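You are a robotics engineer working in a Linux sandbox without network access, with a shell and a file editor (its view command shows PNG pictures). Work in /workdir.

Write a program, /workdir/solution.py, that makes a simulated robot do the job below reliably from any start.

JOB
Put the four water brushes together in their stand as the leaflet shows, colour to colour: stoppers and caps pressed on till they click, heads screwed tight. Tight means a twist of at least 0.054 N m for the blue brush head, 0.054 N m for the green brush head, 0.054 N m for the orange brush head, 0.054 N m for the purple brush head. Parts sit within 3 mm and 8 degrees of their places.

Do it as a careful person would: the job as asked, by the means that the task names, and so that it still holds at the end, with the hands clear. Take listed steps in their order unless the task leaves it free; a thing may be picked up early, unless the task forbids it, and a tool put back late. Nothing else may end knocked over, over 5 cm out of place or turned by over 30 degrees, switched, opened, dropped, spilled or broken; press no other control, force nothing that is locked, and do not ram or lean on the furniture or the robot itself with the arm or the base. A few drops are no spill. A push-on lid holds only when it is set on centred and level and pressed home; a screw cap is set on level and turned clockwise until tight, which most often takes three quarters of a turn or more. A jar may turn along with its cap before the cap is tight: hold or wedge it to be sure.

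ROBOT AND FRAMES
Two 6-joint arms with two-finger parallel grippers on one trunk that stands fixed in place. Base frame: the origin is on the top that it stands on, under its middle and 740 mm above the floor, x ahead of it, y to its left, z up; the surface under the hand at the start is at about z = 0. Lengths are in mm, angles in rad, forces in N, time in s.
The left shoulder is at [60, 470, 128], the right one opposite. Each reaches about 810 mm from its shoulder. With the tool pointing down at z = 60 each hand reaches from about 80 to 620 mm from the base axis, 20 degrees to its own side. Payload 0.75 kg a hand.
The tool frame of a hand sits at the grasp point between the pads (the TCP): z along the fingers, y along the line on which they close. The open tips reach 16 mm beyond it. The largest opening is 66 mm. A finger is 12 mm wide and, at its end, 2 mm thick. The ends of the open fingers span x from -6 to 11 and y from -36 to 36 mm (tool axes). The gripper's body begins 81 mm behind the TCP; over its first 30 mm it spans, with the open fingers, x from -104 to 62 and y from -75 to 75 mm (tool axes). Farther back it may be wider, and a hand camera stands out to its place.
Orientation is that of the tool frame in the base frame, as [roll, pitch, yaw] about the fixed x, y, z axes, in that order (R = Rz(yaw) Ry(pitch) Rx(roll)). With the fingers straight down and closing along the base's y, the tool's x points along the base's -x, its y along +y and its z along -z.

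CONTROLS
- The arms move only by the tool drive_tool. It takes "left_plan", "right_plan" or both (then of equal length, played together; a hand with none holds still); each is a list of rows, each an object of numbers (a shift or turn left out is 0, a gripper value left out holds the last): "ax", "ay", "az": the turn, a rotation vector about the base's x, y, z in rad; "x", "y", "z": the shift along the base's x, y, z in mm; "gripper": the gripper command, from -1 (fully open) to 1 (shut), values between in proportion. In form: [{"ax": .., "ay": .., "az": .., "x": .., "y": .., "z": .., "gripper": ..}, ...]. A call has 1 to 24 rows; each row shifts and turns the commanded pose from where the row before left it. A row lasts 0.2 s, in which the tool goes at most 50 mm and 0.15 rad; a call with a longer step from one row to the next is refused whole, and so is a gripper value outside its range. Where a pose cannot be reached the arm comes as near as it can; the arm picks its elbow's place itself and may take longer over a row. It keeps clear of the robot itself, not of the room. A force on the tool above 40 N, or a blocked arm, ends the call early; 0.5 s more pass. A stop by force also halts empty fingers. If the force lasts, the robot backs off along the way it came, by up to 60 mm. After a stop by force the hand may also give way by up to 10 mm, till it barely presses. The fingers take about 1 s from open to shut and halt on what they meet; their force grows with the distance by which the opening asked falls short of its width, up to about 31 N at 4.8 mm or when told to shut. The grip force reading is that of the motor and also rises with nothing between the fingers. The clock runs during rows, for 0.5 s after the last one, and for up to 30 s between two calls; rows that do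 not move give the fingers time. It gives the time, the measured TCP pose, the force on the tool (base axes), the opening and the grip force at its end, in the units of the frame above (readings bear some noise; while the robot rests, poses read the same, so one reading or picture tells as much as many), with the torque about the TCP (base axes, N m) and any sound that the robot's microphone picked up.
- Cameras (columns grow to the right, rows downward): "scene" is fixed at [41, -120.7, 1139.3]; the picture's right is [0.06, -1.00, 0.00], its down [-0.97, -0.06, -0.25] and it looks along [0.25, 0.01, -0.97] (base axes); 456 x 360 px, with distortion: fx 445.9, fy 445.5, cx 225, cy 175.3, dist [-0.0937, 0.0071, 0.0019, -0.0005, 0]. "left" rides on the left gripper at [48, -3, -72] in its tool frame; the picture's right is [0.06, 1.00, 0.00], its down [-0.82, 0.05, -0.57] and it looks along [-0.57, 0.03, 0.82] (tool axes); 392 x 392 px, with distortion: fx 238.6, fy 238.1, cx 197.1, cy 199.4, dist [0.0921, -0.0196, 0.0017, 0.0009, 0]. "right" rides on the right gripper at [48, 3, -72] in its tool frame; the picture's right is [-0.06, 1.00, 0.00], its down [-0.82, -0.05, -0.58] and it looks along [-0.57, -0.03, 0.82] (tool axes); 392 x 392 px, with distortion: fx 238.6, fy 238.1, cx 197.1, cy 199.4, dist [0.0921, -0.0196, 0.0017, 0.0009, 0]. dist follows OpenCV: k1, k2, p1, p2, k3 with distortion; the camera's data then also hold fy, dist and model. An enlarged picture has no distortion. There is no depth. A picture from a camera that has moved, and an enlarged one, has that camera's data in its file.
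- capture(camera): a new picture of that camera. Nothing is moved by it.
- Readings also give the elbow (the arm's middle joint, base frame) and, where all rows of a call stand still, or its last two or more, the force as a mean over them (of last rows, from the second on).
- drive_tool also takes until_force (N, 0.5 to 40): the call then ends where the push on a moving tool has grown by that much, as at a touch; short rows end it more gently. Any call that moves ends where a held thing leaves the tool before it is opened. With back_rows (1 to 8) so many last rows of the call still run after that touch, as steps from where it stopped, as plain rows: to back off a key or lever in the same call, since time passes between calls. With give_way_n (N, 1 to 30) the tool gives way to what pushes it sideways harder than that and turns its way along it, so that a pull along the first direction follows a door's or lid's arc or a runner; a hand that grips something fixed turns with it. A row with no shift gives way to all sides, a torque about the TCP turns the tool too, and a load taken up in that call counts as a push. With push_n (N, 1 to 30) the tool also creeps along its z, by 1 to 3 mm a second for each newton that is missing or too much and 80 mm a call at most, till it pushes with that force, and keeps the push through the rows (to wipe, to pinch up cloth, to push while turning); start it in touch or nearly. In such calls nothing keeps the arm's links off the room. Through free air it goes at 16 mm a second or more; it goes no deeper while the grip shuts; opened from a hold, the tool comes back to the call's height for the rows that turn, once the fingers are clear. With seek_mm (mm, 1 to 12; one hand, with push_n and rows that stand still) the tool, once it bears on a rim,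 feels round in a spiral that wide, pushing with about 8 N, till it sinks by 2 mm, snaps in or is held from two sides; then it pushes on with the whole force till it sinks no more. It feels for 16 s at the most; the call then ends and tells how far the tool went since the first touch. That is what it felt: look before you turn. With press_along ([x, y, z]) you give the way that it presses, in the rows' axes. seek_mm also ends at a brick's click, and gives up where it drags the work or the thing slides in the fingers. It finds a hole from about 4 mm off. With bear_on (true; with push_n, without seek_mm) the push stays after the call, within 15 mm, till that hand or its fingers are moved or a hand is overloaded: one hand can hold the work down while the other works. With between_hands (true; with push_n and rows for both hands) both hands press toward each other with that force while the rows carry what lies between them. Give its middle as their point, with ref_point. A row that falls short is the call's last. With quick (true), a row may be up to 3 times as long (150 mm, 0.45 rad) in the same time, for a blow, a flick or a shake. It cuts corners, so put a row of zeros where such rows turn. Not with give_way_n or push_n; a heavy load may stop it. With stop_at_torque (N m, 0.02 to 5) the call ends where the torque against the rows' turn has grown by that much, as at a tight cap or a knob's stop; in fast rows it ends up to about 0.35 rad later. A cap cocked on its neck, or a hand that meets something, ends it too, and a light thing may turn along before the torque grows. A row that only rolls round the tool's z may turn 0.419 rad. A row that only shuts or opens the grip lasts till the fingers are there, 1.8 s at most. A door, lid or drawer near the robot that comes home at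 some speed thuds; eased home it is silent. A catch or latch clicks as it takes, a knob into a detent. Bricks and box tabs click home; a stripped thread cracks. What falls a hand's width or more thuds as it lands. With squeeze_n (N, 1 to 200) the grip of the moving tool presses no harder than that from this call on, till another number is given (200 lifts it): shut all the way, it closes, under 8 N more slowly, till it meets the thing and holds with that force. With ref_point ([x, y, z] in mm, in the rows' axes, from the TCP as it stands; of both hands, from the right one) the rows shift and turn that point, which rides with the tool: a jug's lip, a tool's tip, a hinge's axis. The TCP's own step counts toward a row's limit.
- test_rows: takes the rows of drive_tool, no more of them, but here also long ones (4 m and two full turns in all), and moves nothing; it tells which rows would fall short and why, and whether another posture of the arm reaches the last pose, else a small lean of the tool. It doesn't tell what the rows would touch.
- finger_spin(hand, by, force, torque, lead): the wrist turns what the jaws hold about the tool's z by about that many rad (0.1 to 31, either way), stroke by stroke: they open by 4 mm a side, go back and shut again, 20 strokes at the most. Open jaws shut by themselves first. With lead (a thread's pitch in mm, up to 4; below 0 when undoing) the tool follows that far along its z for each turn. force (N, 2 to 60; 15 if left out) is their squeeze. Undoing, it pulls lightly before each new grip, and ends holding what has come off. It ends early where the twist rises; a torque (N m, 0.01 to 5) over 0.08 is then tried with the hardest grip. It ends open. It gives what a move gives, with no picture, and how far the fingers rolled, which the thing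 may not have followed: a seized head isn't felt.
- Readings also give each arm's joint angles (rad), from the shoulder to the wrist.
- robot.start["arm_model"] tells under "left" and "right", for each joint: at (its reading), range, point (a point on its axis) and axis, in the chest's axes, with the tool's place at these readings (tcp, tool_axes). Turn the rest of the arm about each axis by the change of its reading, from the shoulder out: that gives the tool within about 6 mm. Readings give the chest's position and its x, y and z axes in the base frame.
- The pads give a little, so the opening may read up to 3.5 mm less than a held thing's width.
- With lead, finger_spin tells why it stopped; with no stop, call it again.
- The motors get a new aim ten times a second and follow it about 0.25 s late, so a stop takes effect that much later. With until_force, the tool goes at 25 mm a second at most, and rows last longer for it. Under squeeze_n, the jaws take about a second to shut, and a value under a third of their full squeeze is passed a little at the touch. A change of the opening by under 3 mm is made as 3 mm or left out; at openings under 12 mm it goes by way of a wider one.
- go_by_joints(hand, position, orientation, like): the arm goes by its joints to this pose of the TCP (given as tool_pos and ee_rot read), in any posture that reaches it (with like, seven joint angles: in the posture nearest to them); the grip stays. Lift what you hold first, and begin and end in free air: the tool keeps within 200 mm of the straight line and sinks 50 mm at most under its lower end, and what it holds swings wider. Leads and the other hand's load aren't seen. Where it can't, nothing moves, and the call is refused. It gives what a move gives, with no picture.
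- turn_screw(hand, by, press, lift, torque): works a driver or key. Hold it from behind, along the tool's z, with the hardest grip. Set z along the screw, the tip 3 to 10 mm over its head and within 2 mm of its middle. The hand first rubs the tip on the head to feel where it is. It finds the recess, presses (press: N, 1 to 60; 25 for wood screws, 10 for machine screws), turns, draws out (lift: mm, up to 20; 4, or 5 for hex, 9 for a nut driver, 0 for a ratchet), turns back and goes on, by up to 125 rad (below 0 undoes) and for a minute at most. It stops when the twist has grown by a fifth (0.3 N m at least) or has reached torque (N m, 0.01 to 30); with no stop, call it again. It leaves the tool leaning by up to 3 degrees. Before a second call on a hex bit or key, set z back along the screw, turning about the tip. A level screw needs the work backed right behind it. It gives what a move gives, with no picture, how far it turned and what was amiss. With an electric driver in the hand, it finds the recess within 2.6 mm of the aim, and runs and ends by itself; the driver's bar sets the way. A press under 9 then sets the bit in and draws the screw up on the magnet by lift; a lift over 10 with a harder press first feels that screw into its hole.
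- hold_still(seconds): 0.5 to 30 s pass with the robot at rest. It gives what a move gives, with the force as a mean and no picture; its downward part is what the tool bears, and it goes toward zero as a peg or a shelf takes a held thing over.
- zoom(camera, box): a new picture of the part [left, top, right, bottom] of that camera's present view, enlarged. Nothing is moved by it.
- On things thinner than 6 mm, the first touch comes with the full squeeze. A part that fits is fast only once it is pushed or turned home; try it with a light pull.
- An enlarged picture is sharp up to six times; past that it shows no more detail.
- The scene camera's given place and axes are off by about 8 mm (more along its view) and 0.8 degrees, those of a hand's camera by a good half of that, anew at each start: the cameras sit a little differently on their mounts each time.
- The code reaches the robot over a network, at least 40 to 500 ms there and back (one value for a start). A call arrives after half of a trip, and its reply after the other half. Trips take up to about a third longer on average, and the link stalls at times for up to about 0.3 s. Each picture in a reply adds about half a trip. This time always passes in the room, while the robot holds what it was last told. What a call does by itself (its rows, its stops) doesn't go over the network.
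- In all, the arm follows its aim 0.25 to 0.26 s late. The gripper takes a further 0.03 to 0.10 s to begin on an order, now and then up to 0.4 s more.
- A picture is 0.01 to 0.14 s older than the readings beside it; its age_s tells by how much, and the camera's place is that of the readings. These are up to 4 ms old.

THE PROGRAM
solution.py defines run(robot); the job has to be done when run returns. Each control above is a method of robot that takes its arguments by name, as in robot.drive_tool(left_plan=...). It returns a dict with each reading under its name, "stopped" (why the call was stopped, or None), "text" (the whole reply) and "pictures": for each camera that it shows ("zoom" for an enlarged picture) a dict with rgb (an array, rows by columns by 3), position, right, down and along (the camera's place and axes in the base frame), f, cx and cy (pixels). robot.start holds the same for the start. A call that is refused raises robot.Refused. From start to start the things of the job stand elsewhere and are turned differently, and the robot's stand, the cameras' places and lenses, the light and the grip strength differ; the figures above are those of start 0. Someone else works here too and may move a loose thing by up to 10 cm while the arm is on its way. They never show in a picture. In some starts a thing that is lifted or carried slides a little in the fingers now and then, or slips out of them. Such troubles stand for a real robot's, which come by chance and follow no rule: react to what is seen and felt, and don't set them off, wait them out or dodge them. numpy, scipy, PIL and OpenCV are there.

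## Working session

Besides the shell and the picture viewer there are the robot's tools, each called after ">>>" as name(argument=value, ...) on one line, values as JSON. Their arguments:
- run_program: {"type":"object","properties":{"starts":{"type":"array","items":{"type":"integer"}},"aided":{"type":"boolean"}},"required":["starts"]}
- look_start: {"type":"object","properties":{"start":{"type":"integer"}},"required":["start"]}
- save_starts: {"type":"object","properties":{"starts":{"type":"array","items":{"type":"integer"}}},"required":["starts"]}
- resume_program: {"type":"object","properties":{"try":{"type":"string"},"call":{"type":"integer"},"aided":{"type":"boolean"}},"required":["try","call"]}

Start 0 reads:
time: 0.0
left_tool_pos: [394.5, 471.0, 239.4]
left_ee_rot: [3.142, -0.019, 3.14]
left_contact_force: [0.8, -1.4, -0.1]
left_moment: [-0.01, 0.02, 0.01]
left_opening: 65.9
left_finger_force: 0.0
left_joint angles: [-0.003, -0.07, 0.0, 1.614, 0.0, 1.618, -0.005]
left_elbow: [98.8, 470.0, 431.0]
right_tool_pos: [415.5, -414.9, 246.4]
right_ee_rot: [-3.136, -0.021, 3.142]
right_contact_force: [-0.5, -0.7, 0.1]
right_moment: [0.02, 0.0, 0.01]
right_opening: 65.9
right_finger_force: 0.0
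right_joint angles: [0.155, 0.017, 0.0, 1.491, -0.002, 1.656, 0.155]
right_elbow: [124.0, -460.0, 427.2]
chest position: [0.1, 0.2, 128.1]
chest axes: [[1.0, 0.0, 0.0], [0.0, 1.0, 0.0], [0.0, 0.0, 1.0]]
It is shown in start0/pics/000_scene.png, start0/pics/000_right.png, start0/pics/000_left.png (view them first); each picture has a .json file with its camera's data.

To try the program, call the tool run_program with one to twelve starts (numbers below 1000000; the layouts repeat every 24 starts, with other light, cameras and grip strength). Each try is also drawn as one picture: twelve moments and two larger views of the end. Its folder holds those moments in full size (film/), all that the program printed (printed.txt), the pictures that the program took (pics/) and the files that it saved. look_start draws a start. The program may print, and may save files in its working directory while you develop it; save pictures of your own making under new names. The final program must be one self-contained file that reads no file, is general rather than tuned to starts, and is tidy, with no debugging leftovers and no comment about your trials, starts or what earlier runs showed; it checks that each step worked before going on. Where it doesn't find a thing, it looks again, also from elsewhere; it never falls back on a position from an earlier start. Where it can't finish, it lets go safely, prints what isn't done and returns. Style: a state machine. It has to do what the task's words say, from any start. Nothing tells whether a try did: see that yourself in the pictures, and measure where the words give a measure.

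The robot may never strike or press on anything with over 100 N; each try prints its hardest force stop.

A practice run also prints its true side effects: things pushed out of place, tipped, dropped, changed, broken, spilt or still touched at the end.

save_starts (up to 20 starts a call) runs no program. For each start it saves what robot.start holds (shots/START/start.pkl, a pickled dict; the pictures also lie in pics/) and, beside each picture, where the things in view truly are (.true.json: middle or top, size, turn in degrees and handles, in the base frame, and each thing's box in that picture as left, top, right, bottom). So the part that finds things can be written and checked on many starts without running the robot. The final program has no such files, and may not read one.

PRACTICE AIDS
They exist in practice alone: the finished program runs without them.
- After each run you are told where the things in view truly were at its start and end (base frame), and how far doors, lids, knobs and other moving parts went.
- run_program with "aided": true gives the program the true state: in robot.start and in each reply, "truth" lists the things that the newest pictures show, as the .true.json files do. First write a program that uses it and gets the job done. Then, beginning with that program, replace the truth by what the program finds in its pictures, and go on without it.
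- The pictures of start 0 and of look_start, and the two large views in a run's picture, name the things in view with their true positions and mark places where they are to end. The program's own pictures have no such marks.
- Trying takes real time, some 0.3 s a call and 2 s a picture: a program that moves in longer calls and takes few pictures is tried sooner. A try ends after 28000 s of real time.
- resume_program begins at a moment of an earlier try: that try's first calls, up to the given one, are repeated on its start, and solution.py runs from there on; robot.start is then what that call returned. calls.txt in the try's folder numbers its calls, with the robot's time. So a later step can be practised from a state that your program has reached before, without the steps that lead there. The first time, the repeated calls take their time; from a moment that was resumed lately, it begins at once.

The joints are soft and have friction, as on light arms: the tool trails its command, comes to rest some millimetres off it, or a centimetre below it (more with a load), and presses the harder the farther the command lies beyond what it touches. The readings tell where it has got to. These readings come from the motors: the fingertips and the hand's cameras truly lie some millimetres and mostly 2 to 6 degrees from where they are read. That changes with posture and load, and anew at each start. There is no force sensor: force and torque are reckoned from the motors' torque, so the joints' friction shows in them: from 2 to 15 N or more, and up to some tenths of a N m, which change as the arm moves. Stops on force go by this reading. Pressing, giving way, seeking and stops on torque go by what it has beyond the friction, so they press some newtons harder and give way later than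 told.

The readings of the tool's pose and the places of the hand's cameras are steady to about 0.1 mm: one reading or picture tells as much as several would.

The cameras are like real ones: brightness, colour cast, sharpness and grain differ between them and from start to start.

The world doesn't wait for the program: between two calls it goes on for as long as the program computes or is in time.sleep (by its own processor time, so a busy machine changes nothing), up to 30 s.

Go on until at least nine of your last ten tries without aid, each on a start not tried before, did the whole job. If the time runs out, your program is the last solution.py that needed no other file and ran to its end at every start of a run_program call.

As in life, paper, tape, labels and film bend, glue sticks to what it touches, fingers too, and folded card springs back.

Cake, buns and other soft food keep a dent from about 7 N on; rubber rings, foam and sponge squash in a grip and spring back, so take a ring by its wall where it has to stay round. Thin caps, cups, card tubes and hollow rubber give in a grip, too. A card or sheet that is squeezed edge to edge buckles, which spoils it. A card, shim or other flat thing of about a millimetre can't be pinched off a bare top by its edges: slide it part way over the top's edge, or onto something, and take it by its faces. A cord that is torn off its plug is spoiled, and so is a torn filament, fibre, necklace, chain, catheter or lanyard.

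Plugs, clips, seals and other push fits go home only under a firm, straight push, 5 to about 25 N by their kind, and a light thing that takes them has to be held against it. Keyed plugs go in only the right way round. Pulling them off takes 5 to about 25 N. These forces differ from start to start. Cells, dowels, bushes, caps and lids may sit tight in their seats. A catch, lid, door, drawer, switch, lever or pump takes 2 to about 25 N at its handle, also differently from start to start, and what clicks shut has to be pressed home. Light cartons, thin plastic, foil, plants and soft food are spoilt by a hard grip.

```bash
cd /workdir; ls -laR . | head -50; cat start0/pics/*.json; nproc; python3 -c "import cv2, numpy, scipy; print(cv2.__version__, numpy.__version__, scipy.__version__)"
```

```text
.:
total 16
drwxr-xr-x  4 agent agent 4096 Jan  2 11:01 .
drwxr-xr-x 22 root  root  4096 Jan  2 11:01 ..
drwxr-xr-x  2 agent agent 4096 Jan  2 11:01 pics
drwxr-xr-x  3 agent agent 4096 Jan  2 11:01 start0

./pics:
total 8
drwxr-xr-x 2 agent agent 4096 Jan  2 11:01 .
drwxr-xr-x 4 agent agent 4096 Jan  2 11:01 ..

./start0:
total 12
drwxr-xr-x 3 agent agent 4096 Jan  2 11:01 .
drwxr-xr-x 4 agent agent 4096 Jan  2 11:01 ..
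drwxr-xr-x 2 agent agent 4096 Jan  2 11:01 pics

./start0/pics:
total 644
drwxr-xr-x 2 agent agent   4096 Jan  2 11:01 .
drwxr-xr-x 3 agent agent   4096 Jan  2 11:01 ..
-rw-r--r-- 1 agent agent    273 Jan  1  1970 000_left.json
-rw-r--r-- 1 agent agent 186569 Jan  1  1970 000_left.png
-rw-r--r-- 1 agent agent    272 Jan  1  1970 000_right.json
-rw-r--r-- 1 agent agent 160691 Jan  1  1970 000_right.png
-rw-r--r-- 1 agent agent    273 Jan  1  1970 000_scene.json
-rw-r--r-- 1 agent agent 283273 Jan  1  1970 000_scene.png
{"position": [346.9, 468.6, 311.8], "right": [-0.0594, 0.9983, 0.0006], "down": [0.8279, 0.0488, 0.5587], "along": [0.5577, 0.0338, -0.8294], "f": 238.6, "cx": 197.1, "cy": 199.4, "fy": 238.1, "dist": [0.0921, -0.0196, 0.0017, 0.0009, 0], "model": "radial", "age_s": 0.033}{"position": [369.1, -411.3, 317.3], "right": [0.0593, 0.9982, -0.008], "down": [0.8289, -0.0448, 0.5576], "along": [0.5563, -0.0396, -0.83], "f": 238.6, "cx": 197.1, "cy": 199.4, "fy": 238.1, "dist": [0.0921, -0.0196, 0.0017, 0.0009, 0], "model": "radial", "age_s": 0.02}{"position": [41.0, -120.7, 1139.3], "right": [0.0585, -0.9983, 0.0], "down": [-0.967, -0.0566, -0.2485], "along": [0.248, 0.0145, -0.9686], "f": 445.9, "cx": 225.0, "cy": 175.3, "fy": 445.5, "dist": [-0.0937, 0.0071, 0.0019, -0.0005, 0], "model": "radial", "age_s": 0.103}2
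4.12.0 2.3.5 1.16.1
```

View /workdir/start0/pics/000_scene.png

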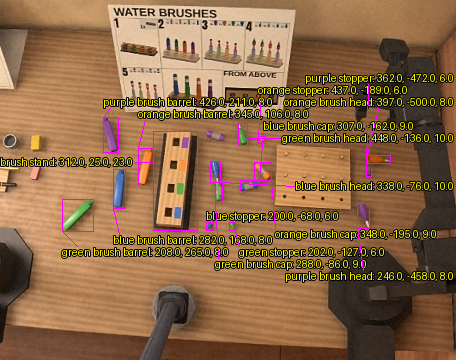

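View /workdir/start0/pics/000_right.png

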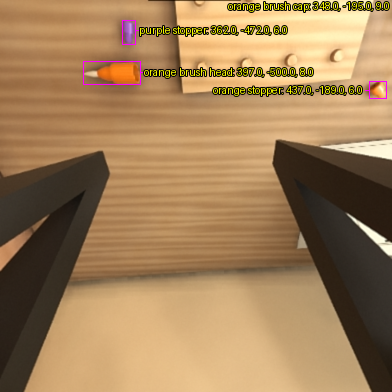

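View /workdir/start0/pics/000_left.png

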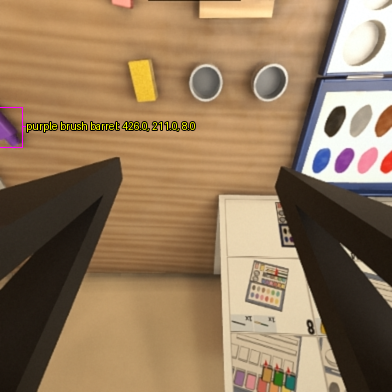

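>>> save_starts(starts=[0,1,2,3,4,5,6,7,8,9,10,11,12,13,14,15,16,17,18,19])

```text
shots/0: start.pkl, pics/000_scene.true.json, pics/000_right.true.json, pics/000_left.true.json
shots/1: start.pkl, pics/000_scene.true.json, pics/000_right.true.json, pics/000_left.true.json
shots/2: start.pkl, pics/000_scene.true.json, pics/000_right.true.json, pics/000_left.true.json
shots/3: start.pkl, pics/000_scene.true.json, pics/000_right.true.json, pics/000_left.true.json
shots/4: start.pkl, pics/000_scene.true.json, pics/000_right.true.json, pics/000_left.true.json
shots/5: start.pkl, pics/000_scene.true.json, pics/000_right.true.json, pics/000_left.true.json
shots/6: start.pkl, pics/000_scene.true.json, pics/000_right.true.json, pics/000_left.true.json
shots/7: start.pkl, pics/000_scene.true.json, pics/000_right.true.json, pics/000_left.true.json
shots/8: start.pkl, pics/000_scene.true.json, pics/000_right.true.json, pics/000_left.true.json
shots/9: start.pkl, pics/000_scene.true.json, pics/000_right.true.json, pics/000_left.true.json
shots/10: start.pkl, pics/000_scene.true.json, pics/000_right.true.json, pics/000_left.true.json
shots/11: start.pkl, pics/000_scene.true.json, pics/000_right.true.json, pics/000_left.true.json
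shots/12: start.pkl, pics/000_scene.true.json, pics/000_right.true.json, pics/000_left.true.json
shots/13: start.pkl, pics/000_scene.true.json, pics/000_right.true.json, pics/000_left.true.json
shots/14: start.pkl, pics/000_scene.true.json, pics/000_right.true.json, pics/000_left.true.json
shots/15: start.pkl, pics/000_scene.true.json, pics/000_right.true.json, pics/000_left.true.json
shots/16: start.pkl, pics/000_scene.true.json, pics/000_right.true.json, pics/000_left.true.json
shots/17: start.pkl, pics/000_scene.true.json, pics/000_right.true.json, pics/000_left.true.json
shots/18: start.pkl, pics/000_scene.true.json, pics/000_right.true.json, pics/000_left.true.json
shots/19: start.pkl, pics/000_scene.true.json, pics/000_right.true.json, pics/000_left.true.json
```

>>> look_start(start=1)

```text
time: 0.0
left_tool_pos: [288.1, 21.7, 257.0]
left_ee_rot: [3.12, -0.01, 3.135]
left_contact_force: [0.6, -1.1, 0.2]
left_moment: [0.01, -0.02, 0.0]
left_opening: 66.0
left_finger_force: 0.1
left_joint angles: [1.1, 0.742, 0.0, 0.314, 0.002, 2.108, 1.093]
left_elbow: [172.0, 249.9, 308.9]
right_tool_pos: [301.2, -290.4, 292.4]
right_ee_rot: [-3.13, -0.016, -3.136]
right_contact_force: [-0.2, -0.5, 0.6]
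right_moment: [0.02, -0.01, -0.03]
right_opening: 66.0
right_finger_force: 0.1
right_joint angles: [0.641, -0.162, 0.0, 1.536, 0.0, 1.787, 0.634]
right_elbow: [67.9, -464.0, 434.0]
chest position: [-0.1, -0.1, 128.0]
chest axes: [[1.0, 0.0004, 0.0], [-0.0004, 1.0, 0.0], [0.0, 0.0, 1.0]]
pictures: runs/002_start1/pics/000_scene.png, runs/002_start1/pics/000_right.png, runs/002_start1/pics/000_left.png
```

```bash
cd /workdir; ls shots/0 shots/0/pics; cat shots/0/pics/000_scene.true.json; python3 -c "
import pickle
d=pickle.load(open('shots/0/start.pkl','rb'))
for k,v in d.items():
    if k!='pictures': print(k, ':', v)
print({k:(list(v.keys())) for k,v in d['pictures'].items()})
"
```

```text
shots/0:
pics
start.pkl

shots/0/pics:
000_left.json
000_left.png
000_left.true.json
000_right.json
000_right.png
000_right.true.json
000_scene.json
000_scene.png
000_scene.true.json
{"time_s": 0.0, "things": [{"name": "brush stand", "centre": [312.0, 25.0, 23.0], "size": [250.0, 90.0, 46.0], "yaw": -1.0, "tilt": 0, "foot_top_z": [0.0, 46.0], "box": [153, 131, 197, 230]}, {"name": "blue brush barrel", "centre": [282.0, 168.0, 8.0], "size": [21.0, 16.0, 97.0], "yaw": -90.0, "tilt": 90, "foot_top_z": [0.0, 16.0], "box": [113, 169, 125, 208]}, {"name": "green brush barrel", "centre": [208.0, 265.0, 8.0], "size": [21.0, 16.0, 97.0], "yaw": -130.0, "tilt": 90, "foot_top_z": [0.0, 16.0], "box": [62, 199, 93, 231]}, {"name": "orange brush barrel", "centre": [345.0, 106.0, 8.0], "size": [21.0, 16.0, 97.0], "yaw": -97.0, "tilt": 90, "foot_top_z": [0.0, 16.0], "box": [138, 148, 153, 185]}, {"name": "purple brush barrel", "centre": [426.0, 211.0, 8.0], "size": [21.0, 16.0, 97.0], "yaw": -68.0, "tilt": 90, "foot_top_z": [0.0, 16.0], "box": [103, 117, 118, 152]}, {"name": "blue stopper", "centre":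 [200.0, -68.0, 6.0], "size": [12.0, 12.0, 18.0], "yaw": 142.0, "tilt": 90, "foot_top_z": [0.0, 12.0], "box": [206, 222, 213, 230]}, {"name": "blue brush head", "centre": [338.0, -76.0, 10.0], "size": [20.0, 20.0, 56.0], "yaw": -114.0, "tilt": 90, "foot_top_z": [0.0, 20.0], "box": [210, 161, 220, 182]}, {"name": "blue brush cap", "centre": [307.0, -162.0, 9.0], "size": [18.0, 18.0, 45.0], "yaw": 107.0, "tilt": 90, "foot_top_z": [0.0, 18.0], "box": [240, 180, 259, 191]}, {"name": "green stopper", "centre": [202.0, -127.0, 6.0], "size": [12.0, 12.0, 18.0], "yaw": -152.0, "tilt": 90, "foot_top_z": [0.0, 12.0], "box": [229, 222, 235, 230]}, {"name": "green brush head", "centre": [448.0, -136.0, 10.0], "size": [20.0, 20.0, 59.0], "yaw": -72.0, "tilt": 90, "foot_top_z": [-2.0, 21.0], "box": [238, 123, 247, 145]}, {"name": "green brush cap", "centre": [288.0, -86.0, 9.0], "size": [18.0, 18.0, 45.0], "yaw": -83.0, "tilt": 90, "foot_top_z": [0.0, 18.0], "box": [215, 182, 222, 201]}, {"name": "orange stopper", "centre": [437.0, -189.0, 6.0], "size": [12.0, 12.0, 18.0], "yaw": 47.0, "tilt": 90, "foot_top_z": [0.0, 12.0], "box": [258, 136, 265, 143]}, {"name": "orange brush head", "centre": [397.0, -500.0, 8.0], "size": [20.0, 20.0, 62.0], "yaw": -40.0, "tilt": 100, "foot_top_z": [-8.0, 25.0], "box": [367, 155, 390, 163]}, {"name": "orange brush cap", "centre": [348.0, -195.0, 9.0], "size": [18.0, 18.0, 45.0], "yaw": -43.0, "tilt": 90, "foot_top_z": [0.0, 18.0], "box": [254, 162, 271, 180]}, {"name": "purple stopper", "centre": [362.0, -472.0, 6.0], "size": [12.0, 12.0, 18.0], "yaw": -12.0, "tilt": 90, "foot_top_z": [0.0, 12.0], "box": [366, 169, 371, 176]}, {"name": "purple brush head", "centre": [246.0, -458.0, 8.0], "size": [20.0, 20.0, 63.0], "yaw": -108.0, "tilt": 100, "foot_top_z":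 [-9.0, 25.0], "box": [357, 203, 369, 228]}]}stopped : None
text : time: 0.0
left_tool_pos: [394.5, 471.0, 239.4]
left_ee_rot: [3.142, -0.019, 3.14]
left_contact_force: [0.8, -1.4, -0.1]
left_moment: [-0.01, 0.02, 0.01]
left_opening: 65.9
left_finger_force: 0.0
left_joint angles: [-0.003, -0.07, 0.0, 1.614, 0.0, 1.618, -0.005]
left_elbow: [98.8, 470.0, 431.0]
right_tool_pos: [415.5, -414.9, 246.4]
right_ee_rot: [-3.136, -0.021, 3.142]
right_contact_force: [-0.5, -0.7, 0.1]
right_moment: [0.02, 0.0, 0.01]
right_opening: 65.9
right_finger_force: 0.0
right_joint angles: [0.155, 0.017, 0.0, 1.491, -0.002, 1.656, 0.155]
right_elbow: [124.0, -460.0, 427.2]
chest position: [0.1, 0.2, 128.1]
chest axes: [[1.0, 0.0, 0.0], [0.0, 1.0, 0.0], [0.0, 0.0, 1.0]]
time : 0.0
left_tool_pos : [394.5, 471.0, 239.4]
left_ee_rot : [3.142, -0.019, 3.14]
left_contact_force : [0.8, -1.4, -0.1]
left_moment : [-0.01, 0.02, 0.01]
left_opening : 65.9
left_finger_force : 0.0
left_joint angles : [-0.003, -0.07, 0.0, 1.614, 0.0, 1.618, -0.005]
left_elbow : [98.8, 470.0, 431.0]
right_tool_pos : [415.5, -414.9, 246.4]
right_ee_rot : [-3.136, -0.021, 3.142]
right_contact_force : [-0.5, -0.7, 0.1]
right_moment : [0.02, 0.0, 0.01]
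right_opening : 65.9
right_finger_force : 0.0
right_joint angles : [0.155, 0.017, 0.0, 1.491, -0.002, 1.656, 0.155]
right_elbow : [124.0, -460.0, 427.2]
chest position : [0.1, 0.2, 128.1]
chest axes : [[1.0, 0.0, 0.0], [0.0, 1.0, 0.0], [0.0, 0.0, 1.0]]
arm_model : {'left': {'at': [-0.00332, -0.06912, 0.0, 1.61356, -0.00017, 1.61722, -0.00506], 'range': [[-3.05433, 3.05433], [-1.81514, 1.22173], [0.0, 0.0], [0.03491, 3.10669], [-3.05433, 3.05433], [-1.8326, 2.19911], [-3.05433, 3.05433]], 'point': [[60.0, 470.0, -48.0], [60.0, 470.0, 0.0], [60.0, 470.0, 0.0], [98.7, 470.1, 303.4], [298.6, 470.8, 308.7], [398.6, 471.1, 311.3], [396.5, 471.1, 206.6]], 'axis': [[0.0, 0.0, -1.0], [-0.0033, 1.0, 0.0], [0.0, 0.0, 0.0], [-0.0033, 1.0, 0.0], [-0.9997, -0.0033, -0.0262], [-0.0033, 1.0, 0.0002], [0.0201, -0.0001, 0.9998]], 'slides': [False, False, False, False, False, False, False], 'tcp': [394.7, 471.1, 111.6], 'tool_axes': [[-0.9998, 0.001, 0.0194], [0.001, 1.0, 0.0001], [-0.0194, 0.0001, -0.9998]]}, 'right': {'at': [0.15551, 0.01728, 0.0, 1.49051, -0.00227, 1.65614, 0.15464], 'range': [[-3.05433, 3.05433], [-1.81514, 1.22173], [0.0, 0.0], [0.03491, 3.10669], [-3.05433, 3.05433], [-1.8326, 2.19911], [-3.05433, 3.05433]], 'point': [[60.0, -470.0, -48.0], [60.0, -470.0, 0.0], [60.0, -470.0, 0.0], [123.9, -460.0, 299.0], [321.1, -429.1, 311.6], [419.7, -413.6, 317.9], [417.4, -414.2, 213.2]], 'axis': [[0.0, 0.0, 1.0], [-0.1548, 0.9879, 0.0], [0.0, 0.0, 0.0], [-0.1548, 0.9879, 0.0], [0.986, 0.1545, 0.0631], [-0.1547, 0.988, -0.0023], [-0.0216, -0.0057, -0.9998]], 'slides': [False, False, False, False, False, False, False], 'tcp': [415.5, -414.8, 118.2], 'tool_axes': [[-0.9998, 0.0002, 0.0208], [0.0001, 1.0, -0.0057], [-0.0208, -0.0057, -0.9998]]}}
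{'scene': ['position', 'right', 'down', 'along', 'f', 'cx', 'cy', 'fy', 'dist', 'model', 'age_s', 'rgb'], 'right': ['position', 'right', 'down', 'along', 'f', 'cx', 'cy', 'fy', 'dist', 'model', 'age_s', 'rgb'], 'left': ['position', 'right', 'down', 'along', 'f', 'cx', 'cy', 'fy', 'dist', 'model', 'age_s', 'rgb']}
```

View /workdir/runs/002_start1/pics/000_scene.png

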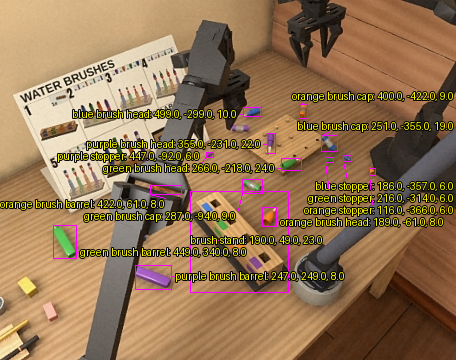

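```bash
cd /workdir; mkdir -p my; cat > my/mont.py <<'E'
import pickle, numpy as np, cv2
ims=[]
for s in range(20):
    d=pickle.load(open(f'shots/{s}/start.pkl','rb'))
    p=d['pictures']['scene']
    im=np.ascontiguousarray(p['rgb'][...,::-1]).copy()
    print(s,im.shape,p['position'],p['along'],p['f'],d['left_tool_pos'],d['right_tool_pos'],d['chest position'], d['pictures']['left']['rgb'].shape, d['pictures']['left']['f'])
    im=cv2.resize(im,(456,360))
    cv2.putText(im,str(s),(5,25),0,0.9,(0,0,255),2)
    ims.append(im)
for k in range(0,20,12):
    g=ims[k:k+12]
    while len(g)<12: g.append(np.zeros_like(ims[0]))
    cv2.imwrite(f'my/mont{k}.png',np.vstack([np.hstack(g[i*4:i*4+4]) for i in range(3)]))
E
python3 my/mont.py
```

```text
0 (360, 456, 3) [  41.  -120.7 1139.3] [ 0.248   0.0145 -0.9686] 445.9 [394.5, 471.0, 239.4] [415.5, -414.9, 246.4] [0.1, 0.2, 128.1] (392, 392, 3) 238.6
1 (360, 456, 3) [-235.5  467.5  815.6] [ 0.5202 -0.4727 -0.7113] 439.4 [288.1, 21.7, 257.0] [301.2, -290.4, 292.4] [-0.1, -0.1, 128.0] (392, 392, 3) 238.6
2 (360, 456, 3) [-358.7 1107.8 1207.3] [ 0.341  -0.6887 -0.6398] 445.9 [287.9, 1.1, 223.2] [360.6, -423.4, 291.0] [-0.1, -0.0, 128.1] (392, 392, 3) 238.6
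3 (360, 456, 3) [-352.5  845.8 1412.4] [ 0.3875 -0.497  -0.7764] 445.9 [338.6, 97.1, 223.0] [304.0, -179.7, 285.2] [0.0, 0.0, 128.0] (392, 392, 3) 238.6
4 (360, 456, 3) [-142.2   82.1 1401.7] [ 0.3171 -0.0302 -0.9479] 445.9 [396.3, 468.4, 288.5] [378.6, -424.2, 294.5] [0.1, 0.0, 128.0] (392, 392, 3) 238.6
5 (360, 456, 3) [-498.3  765.5 1379.1] [ 0.4716 -0.4658 -0.7488] 445.9 [287.9, -4.6, 219.6] [289.5, -335.6, 306.6] [-0.1, -0.1, 128.1] (392, 392, 3) 238.6
6 (360, 456, 3) [-346.6  515.7  537.3] [ 0.6781 -0.5664 -0.4684] 428.9 [346.1, 65.5, 222.4] [323.8, -265.1, 292.0] [-0.0, -0.1, 128.0] (392, 392, 3) 238.6
7 (360, 456, 3) [ -7.9 480.2 955.4] [ 0.2762 -0.4983 -0.8219] 403.5 [394.8, 469.7, 218.1] [419.1, -388.2, 225.2] [-0.1, 0.2, 128.1] (392, 392, 3) 238.6
8 (360, 456, 3) [-204.6  636.6  704.5] [ 0.5726 -0.5813 -0.5781] 372.4 [396.1, 468.5, 288.3] [316.4, -310.0, 295.0] [-0.1, -0.0, 128.0] (392, 392, 3) 238.6
9 (360, 456, 3) [-297.   721.   425.3] [ 0.5667 -0.7685 -0.2973] 396.7 [351.2, 34.4, 223.7] [271.7, -227.4, 326.8] [-0.1, -0.0, 128.0] (392, 392, 3) 238.6
10 (360, 456, 3) [-229.7 -476.6  834.8] [ 0.4456  0.4274 -0.7866] 387.3 [349.9, 40.1, 222.8] [322.9, -266.0, 292.7] [0.1, 0.1, 128.0] (392, 392, 3) 238.6
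11 (360, 456, 3) [-282.8  402.1 1134.8] [ 0.4115 -0.3896 -0.8239] 445.9 [287.3, -0.2, 223.4] [288.0, -304.3, 330.6] [-0.0, -0.1, 128.0] (392, 392, 3) 238.6
12 (360, 456, 3) [-442.3  812.5 1402.9] [ 0.4457 -0.4861 -0.7517] 445.9 [344.5, 73.1, 223.9] [297.2, -191.0, 279.5] [0.0, 0.0, 128.0] (392, 392, 3) 238.6
13 (360, 456, 3) [-590.5 1069.3 1015.7] [ 0.5166 -0.6753 -0.5264] 445.9 [351.2, 34.8, 225.9] [316.6, -274.7, 332.0] [0.2, -0.1, 128.0] (392, 392, 3) 238.6
14 (360, 456, 3) [122.4 555.9 960.2] [ 0.1196 -0.5241 -0.8432] 364.7 [395.7, 468.9, 286.6] [305.9, -334.4, 292.0] [-0.0, -0.1, 127.9] (392, 392, 3) 238.6
15 (360, 456, 3) [-211.8 -414.9  940.4] [ 0.4994  0.361  -0.7875] 422.7 [393.9, 467.8, 201.4] [307.4, -400.2, 352.2] [0.0, -0.1, 128.1] (392, 392, 3) 238.6
16 (360, 456, 3) [-560.3  800.4 1394.1] [ 0.4938 -0.4841 -0.7223] 445.9 [287.1, 4.2, 222.1] [390.4, -334.2, 253.1] [-0.1, -0.0, 128.1] (392, 392, 3) 238.6
17 (360, 456, 3) [-372.4  683.3 1510.3] [ 0.3547 -0.4448 -0.8224] 445.9 [349.3, 47.9, 222.3] [428.4, -384.1, 247.5] [-0.0, 0.2, 127.8] (392, 392, 3) 238.6
18 (360, 456, 3) [-186.5 1073.7  609.6] [ 0.3598 -0.8431 -0.3997] 445.9 [286.5, 20.7, 222.6] [294.0, -298.7, 340.3] [0.1, 0.1, 128.0] (392, 392, 3) 238.6
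19 (360, 456, 3) [  27.5  117.3 1034.3] [ 0.261  -0.1471 -0.9541] 425.5 [286.4, 24.8, 223.2] [307.4, -284.5, 332.7] [0.2, -0.0, 128.2] (392, 392, 3) 238.6
```

View /workdir/my/mont0.png

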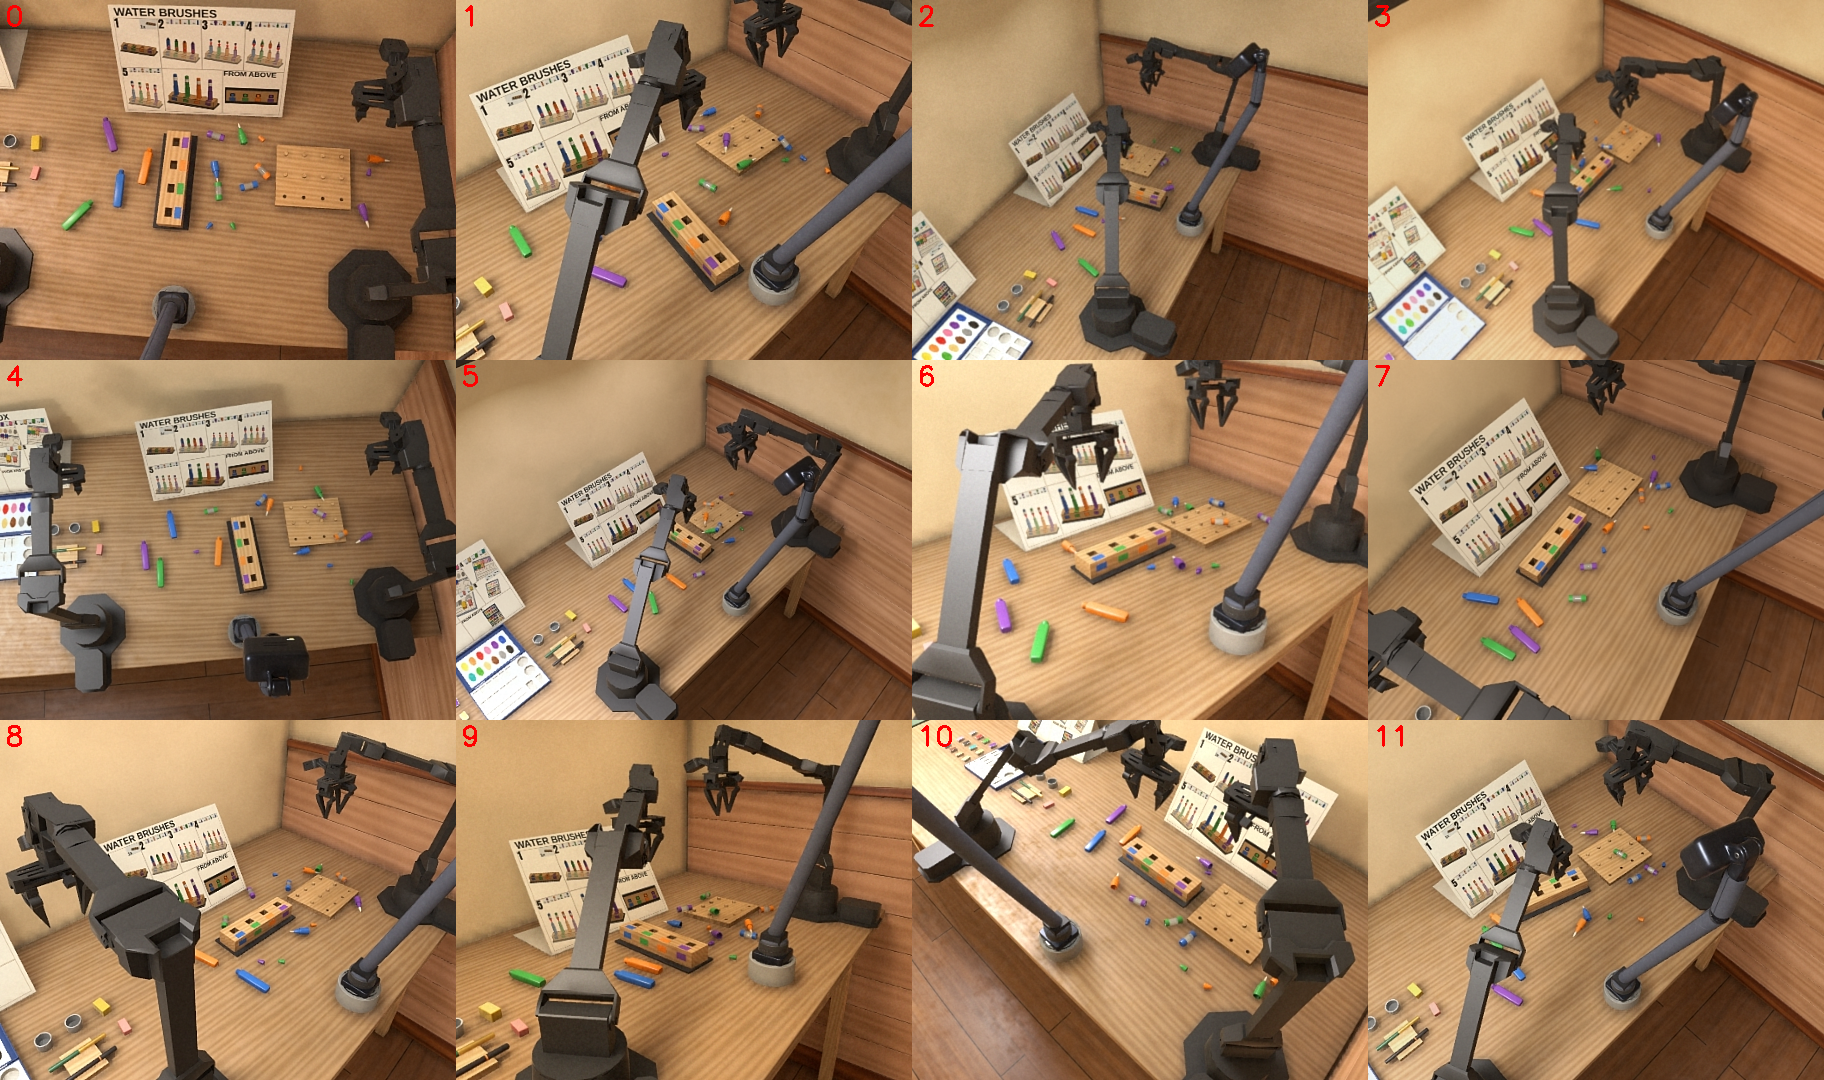

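>>> save_starts(starts=[20,21,22,23])

```text
shots/20: start.pkl, pics/000_scene.true.json, pics/000_right.true.json, pics/000_left.true.json
shots/21: start.pkl, pics/000_scene.true.json, pics/000_right.true.json, pics/000_left.true.json
shots/22: start.pkl, pics/000_scene.true.json, pics/000_right.true.json, pics/000_left.true.json
shots/23: start.pkl, pics/000_scene.true.json, pics/000_right.true.json, pics/000_left.true.json
```

```bash
cd /workdir; cat > my/truths.py <<'E'
import json
for s in range(24):
    T={}
    for c in ['scene','left','right']:
        for t in json.load(open(f'shots/{s}/pics/000_{c}.true.json'))['things']:
            T[t['name']]=t
    print('---',s,len(T))
    out=[]
    for n in sorted(T,key=lambda n:n.split()[-1]):
        t=T[n]
        w=n.split()
        out.append(f"{w[0][:2]}.{w[-1][:4]} {int(t['centre'][0])},{int(t['centre'][1])},{int(t['centre'][2])} y{int(t['yaw'])} t{t['tilt']}")
    print(' | '.join(out))
E
python3 my/truths.py
cat > solution.py <<'E'
def run(robot):
    for box in ([105,0,205,70],[150,0,250,70],[200,0,300,70],[105,55,205,125],[150,55,250,125],[200,55,300,125],[135,120,235,240],[200,110,280,200],[270,130,400,240],[60,110,160,240]):
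        robot.zoom(camera='scene',box=box)
E
```

```text
--- 0 16
bl.barr 282,168,8 y-90 t90 | gr.barr 208,265,8 y-130 t90 | or.barr 345,106,8 y-97 t90 | pu.barr 426,211,8 y-68 t90 | bl.cap 307,-162,9 y107 t90 | gr.cap 288,-86,9 y-83 t90 | or.cap 348,-195,9 y-43 t90 | bl.head 338,-76,10 y-114 t90 | gr.head 448,-136,10 y-72 t90 | or.head 397,-500,8 y-40 t100 | pu.head 246,-458,8 y-108 t100 | br.stan 312,25,23 y-1 t0 | bl.stop 200,-68,6 y142 t90 | gr.stop 202,-127,6 y-152 t90 | or.stop 437,-189,6 y47 t90 | pu.stop 362,-472,6 y-12 t90
--- 1 16
bl.barr 378,210,8 y-84 t90 | gr.barr 449,340,8 y-95 t90 | or.barr 422,61,8 y-55 t90 | pu.barr 247,249,8 y-65 t90 | bl.cap 251,-355,19 y157 t122 | gr.cap 287,-94,9 y-168 t90 | or.cap 400,-422,9 y32 t90 | bl.head 499,-299,10 y169 t90 | gr.head 266,-218,24 y-9 t90 | or.head 189,-61,8 y-121 t100 | pu.head 355,-231,22 y-179 t100 | br.stan 190,49,23 y173 t0 | bl.stop 186,-357,6 y179 t90 | gr.stop 216,-314,6 y56 t90 | or.stop 116,-366,6 y-28 t90 | pu.stop 447,-92,6 y-107 t90
--- 2 16
bl.barr 384,106,8 y-87 t90 | gr.barr 236,336,8 y-109 t90 | or.barr 339,197,8 y-94 t90 | pu.barr 400,280,8 y-123 t90 | bl.cap 462,-225,9 y-44 t90 | gr.cap 436,-321,16 y2 t113 | or.cap 395,-269,23 y-111 t90 | pu.cap 241,-305,9 y-7 t90 | bl.head 488,-358,10 y-73 t90 | gr.head 239,-415,10 y-103 t90 | or.head 256,87,8 y168 t100 | pu.head 161,-144,8 y98 t100 | br.stan 259,-59,23 y-177 t0 | bl.stop 530,-312,6 y-60 t90 | gr.stop 348,-431,6 y119 t90 | pu.stop 303,120,6 y-53 t90
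--- 3 16
bl.barr 218,153,8 y-66 t90 | gr.barr 386,327,8 y-69 t90 | or.barr 438,153,8 y-70 t90 | pu.barr 337,265,8 y-95 t90 | bl.cap 381,-190,23 y56 t90 | gr.cap 414,-19,9 y-95 t90 | or.cap 368,-317,23 y-115 t90 | pu.cap 457,27,9 y-69 t90 | bl.head 417,-76,10 y18 t90 | gr.head 233,-38,10 y46 t90 | or.head 454,-91,8 y-57 t100 | pu.head 234,-366,8 y177 t100 | br.stan 340,-20,23 y-90 t0 | bl.stop 454,-210,6 y131 t90 | gr.stop 493,-31,6 y-11 t90 | or.stop 516,-293,6 y166 t90
--- 4 16
bl.barr 376,202,8 y-83 t90 | gr.barr 215,248,8 y-91 t90 | or.barr 268,55,8 y-99 t90 | pu.barr 277,295,8 y-86 t90 | bl.bloc 390,455,10 y-84 t0 | bl.cap 435,-107,9 y44 t90 | gr.cap 413,67,9 y8 t90 | or.cap 283,-353,23 y-158 t90 | pu.cap 365,-295,23 y146 t90 | li.cup 390,525,11 y90 t0 | pi.eras 310,445,7 y-98 t0 | bl.head 239,-214,10 y-174 t90 | gr.head 437,-311,14 y131 t81 | or.head 405,-129,8 y-110 t102 | pu.head 266,-431,8 y164 t100 | br.stan 250,-35,23 y-176 t0
--- 5 16
bl.barr 331,217,8 y-91 t90 | gr.barr 221,208,8 y-121 t90 | or.barr 229,82,8 y-87 t90 | pu.barr 313,302,8 y-90 t90 | bl.cap 291,-230,23 y-160 t90 | gr.cap 384,28,9 y-55 t90 | or.cap 414,-307,23 y-18 t90 | bl.head 219,-209,10 y-23 t90 | gr.head 306,-183,24 y-30 t90 | or.head 361,-229,23 y127 t93 | pu.head 269,-381,15 y166 t80 | br.stan 352,-87,23 y-177 t0 | bl.stop 521,-227,6 y-29 t90 | gr.stop 223,-305,6 y168 t90 | or.stop 396,-440,6 y76 t90 | pu.stop 415,-393,6 y-120 t90
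--- 6 16
bl.barr 458,221,8 y-103 t90 | gr.barr 210,281,8 y-129 t90 | or.barr 205,145,8 y-65 t90 | pu.barr 322,302,8 y-107 t90 | bl.cap 408,-419,9 y9 t90 | gr.cap 464,-259,9 y-84 t90 | or.cap 301,-303,23 y-46 t90 | pu.cap 250,-439,9 y-104 t90 | bl.head 484,-320,10 y-137 t90 | gr.head 444,-332,10 y66 t91 | or.head 449,64,8 y-125 t100 | pu.head 249,-93,8 y-74 t100 | br.stan 346,-18,23 y-89 t0 | bl.stop 269,-31,6 y67 t90 | gr.stop 178,-147,6 y-135 t90 | pu.stop 188,-101,6 y115 t90
--- 7 16
bl.barr 457,227,8 y-70 t90 | gr.barr 338,315,8 y-89 t90 | or.barr 324,197,8 y-109 t90 | pu.barr 296,262,8 y-101 t90 | bl.bloc 390,455,10 y-84 t0 | bl.cap 193,-366,9 y-43 t90 | gr.cap 235,104,9 y-59 t90 | or.cap 237,-298,9 y-153 t90 | pu.cap 257,6,9 y-52 t90 | bl.head 431,-307,24 y-160 t90 | gr.head 447,-399,10 y-56 t90 | or.head 268,-150,8 y-149 t100 | pu.head 233,-374,8 y150 t100 | br.stan 372,-6,23 y-93 t0 | bl.stop 247,-64,6 y-46 t90 | gr.stop 134,-286,6 y79 t90
--- 8 16
bl.barr 207,145,8 y-85 t90 | gr.barr 289,323,8 y-109 t90 | or.barr 356,179,8 y-78 t90 | bl.bloc 390,455,10 y-84 t0 | bl.cap 407,-261,9 y-147 t90 | gr.cap 416,33,9 y-139 t89 | or.cap 308,-441,9 y157 t90 | pu.cap 466,-137,9 y-118 t90 | bl.head 237,-90,10 y-41 t90 | gr.head 403,-446,10 y-164 t90 | or.head 406,-399,8 y-142 t100 | pu.head 181,-336,8 y-178 t100 | br.stan 334,-17,23 y-91 t0 | bl.stop 487,-288,6 y-131 t90 | gr.stop 198,39,6 y28 t90 | pu.stop 235,79,6 y18 t90
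--- 9 16
bl.barr 219,200,8 y-83 t90 | gr.barr 403,338,8 y-81 t90 | or.barr 245,145,8 y-84 t90 | bl.cap 135,-153,9 y-177 t90 | gr.cap 411,-363,9 y4 t90 | or.cap 184,-367,9 y-21 t90 | pu.cap 369,-186,23 y132 t87 | bl.head 347,-94,10 y-76 t90 | gr.head 293,-222,22 y76 t102 | or.head 155,-201,8 y179 t100 | pu.head 215,-108,8 y-82 t100 | le.leaf 538,20,133 y-93 t0 | br.stan 266,52,23 y175 t0 | gr.stop 106,-18,6 y24 t90 | or.stop 249,-136,6 y-65 t90 | pu.stop 188,-50,6 y82 t90
--- 10 16
bl.barr 300,202,8 y-76 t90 | gr.barr 270,321,8 y-85 t90 | or.barr 388,141,8 y-82 t90 | pu.barr 428,242,8 y-81 t90 | bl.cap 217,-217,9 y-5 t90 | gr.cap 233,-158,9 y-123 t90 | or.cap 279,-440,9 y-100 t90 | bl.head 393,-426,10 y-6 t90 | gr.head 234,-421,10 y-80 t90 | or.head 232,47,8 y83 t100 | pu.head 451,-86,8 y150 t102 | br.stan 334,-25,23 y-91 t0 | bl.stop 188,-110,6 y-156 t90 | gr.stop 151,-259,6 y93 t90 | or.stop 151,-330,6 y-62 t90 | pu.stop 427,-122,6 y114 t90
--- 11 16
bl.barr 263,166,8 y-92 t90 | gr.barr 378,152,8 y-95 t90 | or.barr 398,98,8 y-81 t90 | pu.barr 210,230,8 y-75 t90 | pe.boar 349,-334,11 y-94 t0 | bl.cap 237,-307,9 y78 t90 | gr.cap 334,-341,23 y102 t89 | or.cap 334,-458,9 y-36 t90 | pu.cap 224,-373,9 y-86 t90 | bl.head 253,-106,10 y-113 t90 | gr.head 439,-419,13 y51 t82 | or.head 227,-52,8 y155 t100 | pu.head 484,-343,8 y-10 t100 | br.stan 377,-68,23 y75 t0 | gr.stop 193,-151,6 y-69 t90 | pu.stop 545,-329,6 y62 t90
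--- 12 16
bl.barr 323,197,8 y-91 t90 | gr.barr 236,340,8 y-62 t90 | or.barr 396,106,8 y-61 t90 | pu.barr 352,251,8 y-102 t90 | bl.cap 351,-322,23 y-55 t90 | gr.cap 318,-419,9 y-125 t90 | or.cap 410,-231,23 y-166 t90 | pu.cap 459,-99,9 y-116 t90 | bl.head 459,-304,10 y129 t90 | gr.head 463,-182,10 y-55 t90 | or.head 251,75,8 y2 t100 | pu.head 261,-155,13 y24 t83 | br.stan 268,-44,23 y0 t0 | bl.stop 364,-140,6 y-16 t90 | or.stop 468,-322,6 y-5 t90 | pu.stop 318,-155,6 y-177 t90
--- 13 16
bl.barr 212,164,8 y-101 t90 | gr.barr 462,308,8 y-109 t90 | or.barr 351,182,8 y-108 t90 | pe.boar 340,-275,11 y-90 t0 | bl.cap 245,-29,9 y-164 t90 | gr.cap 459,60,9 y-65 t90 | or.cap 455,-192,9 y-60 t90 | pu.cap 323,-229,23 y-12 t90 | bl.head 326,-414,10 y-110 t90 | gr.head 259,-407,10 y131 t90 | or.head 466,119,8 y-98 t100 | pu.head 183,-137,8 y-152 t100 | le.leaf 619,-16,133 y-88 t0 | br.stan 347,-30,23 y-91 t0 | bl.stop 284,-251,14 y-44 t0 | or.stop 266,-107,6 y-109 t90
--- 14 16
bl.barr 345,157,8 y-82 t90 | gr.barr 296,294,8 y-62 t90 | or.barr 211,66,8 y-124 t90 | pu.barr 206,201,8 y-82 t90 | bl.cap 200,-332,9 y-78 t90 | gr.cap 282,-385,23 y-11 t90 | or.cap 220,-293,9 y-121 t90 | pu.cap 350,-20,9 y-76 t90 | li.cup 390,475,11 y90 t0 | bl.head 309,-443,10 y46 t90 | gr.head 274,-457,10 y-57 t90 | or.head 170,-18,8 y-22 t100 | pu.head 192,-236,8 y-19 t100 | br.stan 255,-128,23 y-176 t0 | bl.stop 444,-317,6 y42 t90 | gr.stop 427,-141,6 y78 t90
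--- 15 16
bl.barr 368,214,8 y-93 t90 | gr.barr 452,291,8 y-70 t90 | or.barr 222,109,8 y-54 t90 | pu.barr 292,282,8 y-119 t90 | bl.cap 229,-108,9 y34 t90 | gr.cap 453,-380,9 y55 t90 | or.cap 415,-194,23 y-4 t90 | bl.head 486,-378,9 y152 t94 | gr.head 443,-107,10 y162 t90 | or.head 342,-431,8 y8 t100 | pu.head 378,-443,8 y-12 t100 | br.stan 340,-20,23 y-90 t0 | bl.stop 143,-236,6 y-69 t90 | gr.stop 193,-160,6 y-16 t90 | or.stop 161,-195,6 y-13 t90 | pu.stop 196,-15,6 y-61 t90
--- 16 16
bl.barr 354,210,8 y-93 t90 | gr.barr 238,334,8 y-59 t90 | or.barr 296,152,8 y-92 t90 | pu.barr 370,297,8 y-110 t90 | pe.boar 340,-275,11 y-90 t0 | bl.cap 256,4,9 y44 t90 | gr.cap 191,-232,9 y-171 t90 | or.cap 441,-124,9 y-146 t90 | pu.cap 301,-343,23 y73 t90 | bl.head 409,-396,10 y-94 t90 | gr.head 478,-298,10 y-126 t90 | or.head 189,-146,8 y164 t100 | pu.head 227,-265,8 y145 t100 | le.leaf 613,-35,133 y-92 t0 | br.stan 356,-5,23 y-92 t0 | or.stop 269,78,6 y45 t90
--- 17 16
bl.barr 330,212,8 y-94 t90 | gr.barr 230,315,8 y-68 t90 | or.barr 453,151,8 y-68 t90 | pu.barr 422,257,8 y-92 t90 | pe.boar 340,-275,11 y-90 t0 | bl.cap 442,-31,9 y12 t90 | gr.cap 505,-175,9 y-107 t90 | or.cap 266,-152,9 y-32 t90 | pi.eras 310,445,7 y-98 t0 | bl.head 294,-395,10 y-89 t90 | gr.head 230,-249,10 y-117 t90 | or.head 212,-313,8 y-127 t100 | pu.head 427,33,9 y-14 t105 | le.leaf 624,-15,133 y-89 t0 | br.stan 353,-26,23 y-89 t0 | bl.stop 464,-240,6 y45 t90
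--- 18 16
bl.barr 290,207,8 y-76 t90 | gr.barr 434,344,8 y-124 t90 | or.barr 269,155,8 y-94 t90 | pu.barr 260,273,8 y-115 t90 | bl.cap 485,-291,9 y-28 t90 | gr.cap 358,-378,17 y-55 t66 | or.cap 419,-120,9 y-75 t90 | bl.head 344,-474,10 y-167 t90 | gr.head 235,-94,10 y-105 t90 | or.head 230,-231,13 y-147 t83 | pu.head 207,16,8 y-83 t100 | br.stan 308,-14,23 y-87 t0 | bl.stop 268,-469,6 y43 t90 | gr.stop 344,-402,6 y-124 t90 | or.stop 403,84,6 y-58 t90 | pu.stop 393,-427,6 y128 t90
--- 19 16
bl.barr 308,89,8 y-67 t90 | gr.barr 209,237,8 y-124 t90 | or.barr 453,170,8 y-116 t90 | pu.barr 422,281,8 y-87 t90 | bl.cap 370,-411,9 y109 t89 | gr.cap 446,-161,9 y-118 t90 | or.cap 198,-360,9 y-132 t90 | bl.head 336,-136,10 y-110 t90 | gr.head 272,-134,10 y-64 t90 | or.head 246,-105,8 y75 t100 | pu.head 379,-439,8 y-71 t102 | br.stan 208,-6,23 y1 t0 | bl.stop 136,-324,6 y79 t90 | gr.stop 490,-276,6 y-8 t90 | or.stop 421,-34,6 y-58 t90 | pu.stop 230,-301,6 y-155 t90
--- 20 16
bl.barr 306,195,8 y-87 t90 | gr.barr 299,341,8 y-88 t90 | or.barr 462,126,8 y-99 t90 | pu.barr 373,270,8 y-69 t90 | bl.cap 433,-8,9 y173 t90 | gr.cap 211,61,9 y-179 t90 | or.cap 464,-57,9 y-165 t90 | pu.cap 429,-271,9 y46 t90 | bl.head 262,-194,24 y165 t90 | gr.head 184,-155,10 y0 t90 | or.head 221,-13,8 y170 t100 | pu.head 385,-312,22 y-140 t100 | br.stan 332,-7,23 y-96 t0 | bl.stop 526,-345,6 y129 t90 | gr.stop 553,-422,6 y114 t90 | or.stop 499,-127,6 y66 t90
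--- 21 16
bl.barr 307,204,8 y-87 t90 | gr.barr 408,312,8 y-72 t90 | or.barr 242,156,8 y-95 t90 | pu.barr 378,158,8 y-84 t90 | pe.boar 353,-266,11 y-94 t0 | bl.cap 351,-151,16 y149 t70 | gr.cap 406,-364,23 y94 t90 | or.cap 316,-236,23 y62 t89 | pu.cap 485,-356,9 y-121 t90 | bl.head 389,-250,24 y146 t90 | gr.head 248,-183,10 y-131 t90 | or.head 379,-348,22 y-39 t99 | pu.head 394,-450,8 y-102 t100 | br.stan 317,24,23 y-26 t0 | gr.stop 328,-438,6 y-35 t90 | pu.stop 245,-147,6 y-79 t90
--- 22 16
bl.barr 207,155,8 y-127 t90 | gr.barr 271,302,8 y-92 t90 | or.barr 430,129,8 y-70 t90 | pu.barr 286,241,8 y-108 t90 | bl.cap 121,-165,9 y-141 t90 | gr.cap 373,-415,23 y-53 t90 | or.cap 162,-178,9 y-157 t90 | pu.cap 257,-87,9 y-120 t90 | bl.head 267,-298,24 y110 t90 | gr.head 209,-464,10 y-97 t90 | or.head 118,-205,8 y96 t100 | pu.head 239,-52,8 y-126 t100 | br.stan 355,-76,23 y-84 t0 | gr.stop 450,-296,6 y-145 t90 | or.stop 469,-385,6 y39 t90 | pu.stop 343,-496,6 y-76 t90
--- 23 16
bl.barr 399,98,8 y-95 t90 | gr.barr 453,312,8 y-105 t90 | or.barr 382,158,8 y-76 t90 | pu.barr 226,215,8 y-131 t90 | bl.cap 299,-314,23 y77 t90 | gr.cap 218,-196,9 y-29 t90 | or.cap 428,-105,9 y174 t90 | bl.head 384,-356,24 y-7 t90 | gr.head 218,-370,10 y-103 t90 | or.head 404,-25,8 y55 t100 | pu.head 301,13,8 y-12 t100 | br.stan 165,-15,23 y92 t0 | bl.stop 227,-425,6 y151 t90 | gr.stop 376,-101,6 y-149 t90 | or.stop 160,-201,6 y-168 t90 | pu.stop 442,-411,6 y-6 t90
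```

>>> run_program(starts=[0], aided=true)

```text
start 0: the program ran to its end; ended at 6 s after 10 calls; force stops 0; side effects: none; picture: runs/004_start0/film.png
truly, at the start (base frame, mm): brush stand middle [312.0, 25.0, 23.0], turned -1.0 degrees; blue brush barrel middle [282.0, 168.0, 8.0], turned -90.0 degrees; green brush barrel middle [208.0, 265.0, 8.0], turned -130.0 degrees; orange brush barrel middle [345.0, 106.0, 8.0], turned -97.0 degrees; purple brush barrel middle [426.0, 211.0, 8.0], turned -68.0 degrees; blue stopper middle [200.0, -68.0, 6.0], turned 142.0 degrees; blue brush head middle [338.0, -76.0, 10.0], turned -114.0 degrees; blue brush cap middle [307.0, -162.0, 9.0], turned 107.0 degrees; green stopper middle [202.0, -127.0, 6.0], turned -152.0 degrees; green brush head middle [448.0, -136.0, 10.0], turned -72.0 degrees; green brush cap middle [288.0, -86.0, 9.0], turned -83.0 degrees; orange stopper middle [437.0, -189.0, 6.0], turned 47.0 degrees; orange brush head middle [397.0, -500.0, 8.0], turned -40.0 degrees; orange brush cap middle [348.0, -195.0, 9.0], turned -43.0 degrees; purple stopper middle [362.0, -472.0, 6.0], turned -12.0 degrees; purple brush head middle [246.0, -458.0, 8.0], turned -108.0 degrees
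truly, at the end (base frame, mm): brush stand middle [312.0, 25.0, 23.0], turned -1.0 degrees; blue brush barrel middle [282.0, 168.0, 8.0], turned -90.0 degrees; green brush barrel middle [208.0, 265.0, 8.0], turned -130.0 degrees; orange brush barrel middle [345.0, 106.0, 8.0], turned -97.0 degrees; purple brush barrel middle [426.0, 211.0, 8.0], turned -68.0 degrees; blue stopper middle [200.0, -68.0, 6.0], turned 142.0 degrees; blue brush head middle [338.0, -76.0, 10.0], turned -114.0 degrees; blue brush cap middle [307.0, -162.0, 9.0], turned 107.0 degrees; green stopper middle [202.0, -127.0, 6.0], turned -152.0 degrees; green brush head middle [448.0, -136.0, 10.0], turned -72.0 degrees; green brush cap middle [288.0, -86.0, 9.0], turned -83.0 degrees; orange stopper middle [437.0, -189.0, 6.0], turned 47.0 degrees; orange brush head middle [397.0, -500.0, 8.0], turned -40.0 degrees; orange brush cap middle [348.0, -195.0, 9.0], turned -43.0 degrees; purple stopper middle [362.0, -472.0, 6.0], turned -12.0 degrees; purple brush head middle [246.0, -458.0, 8.0], turned -108.0 degrees
```

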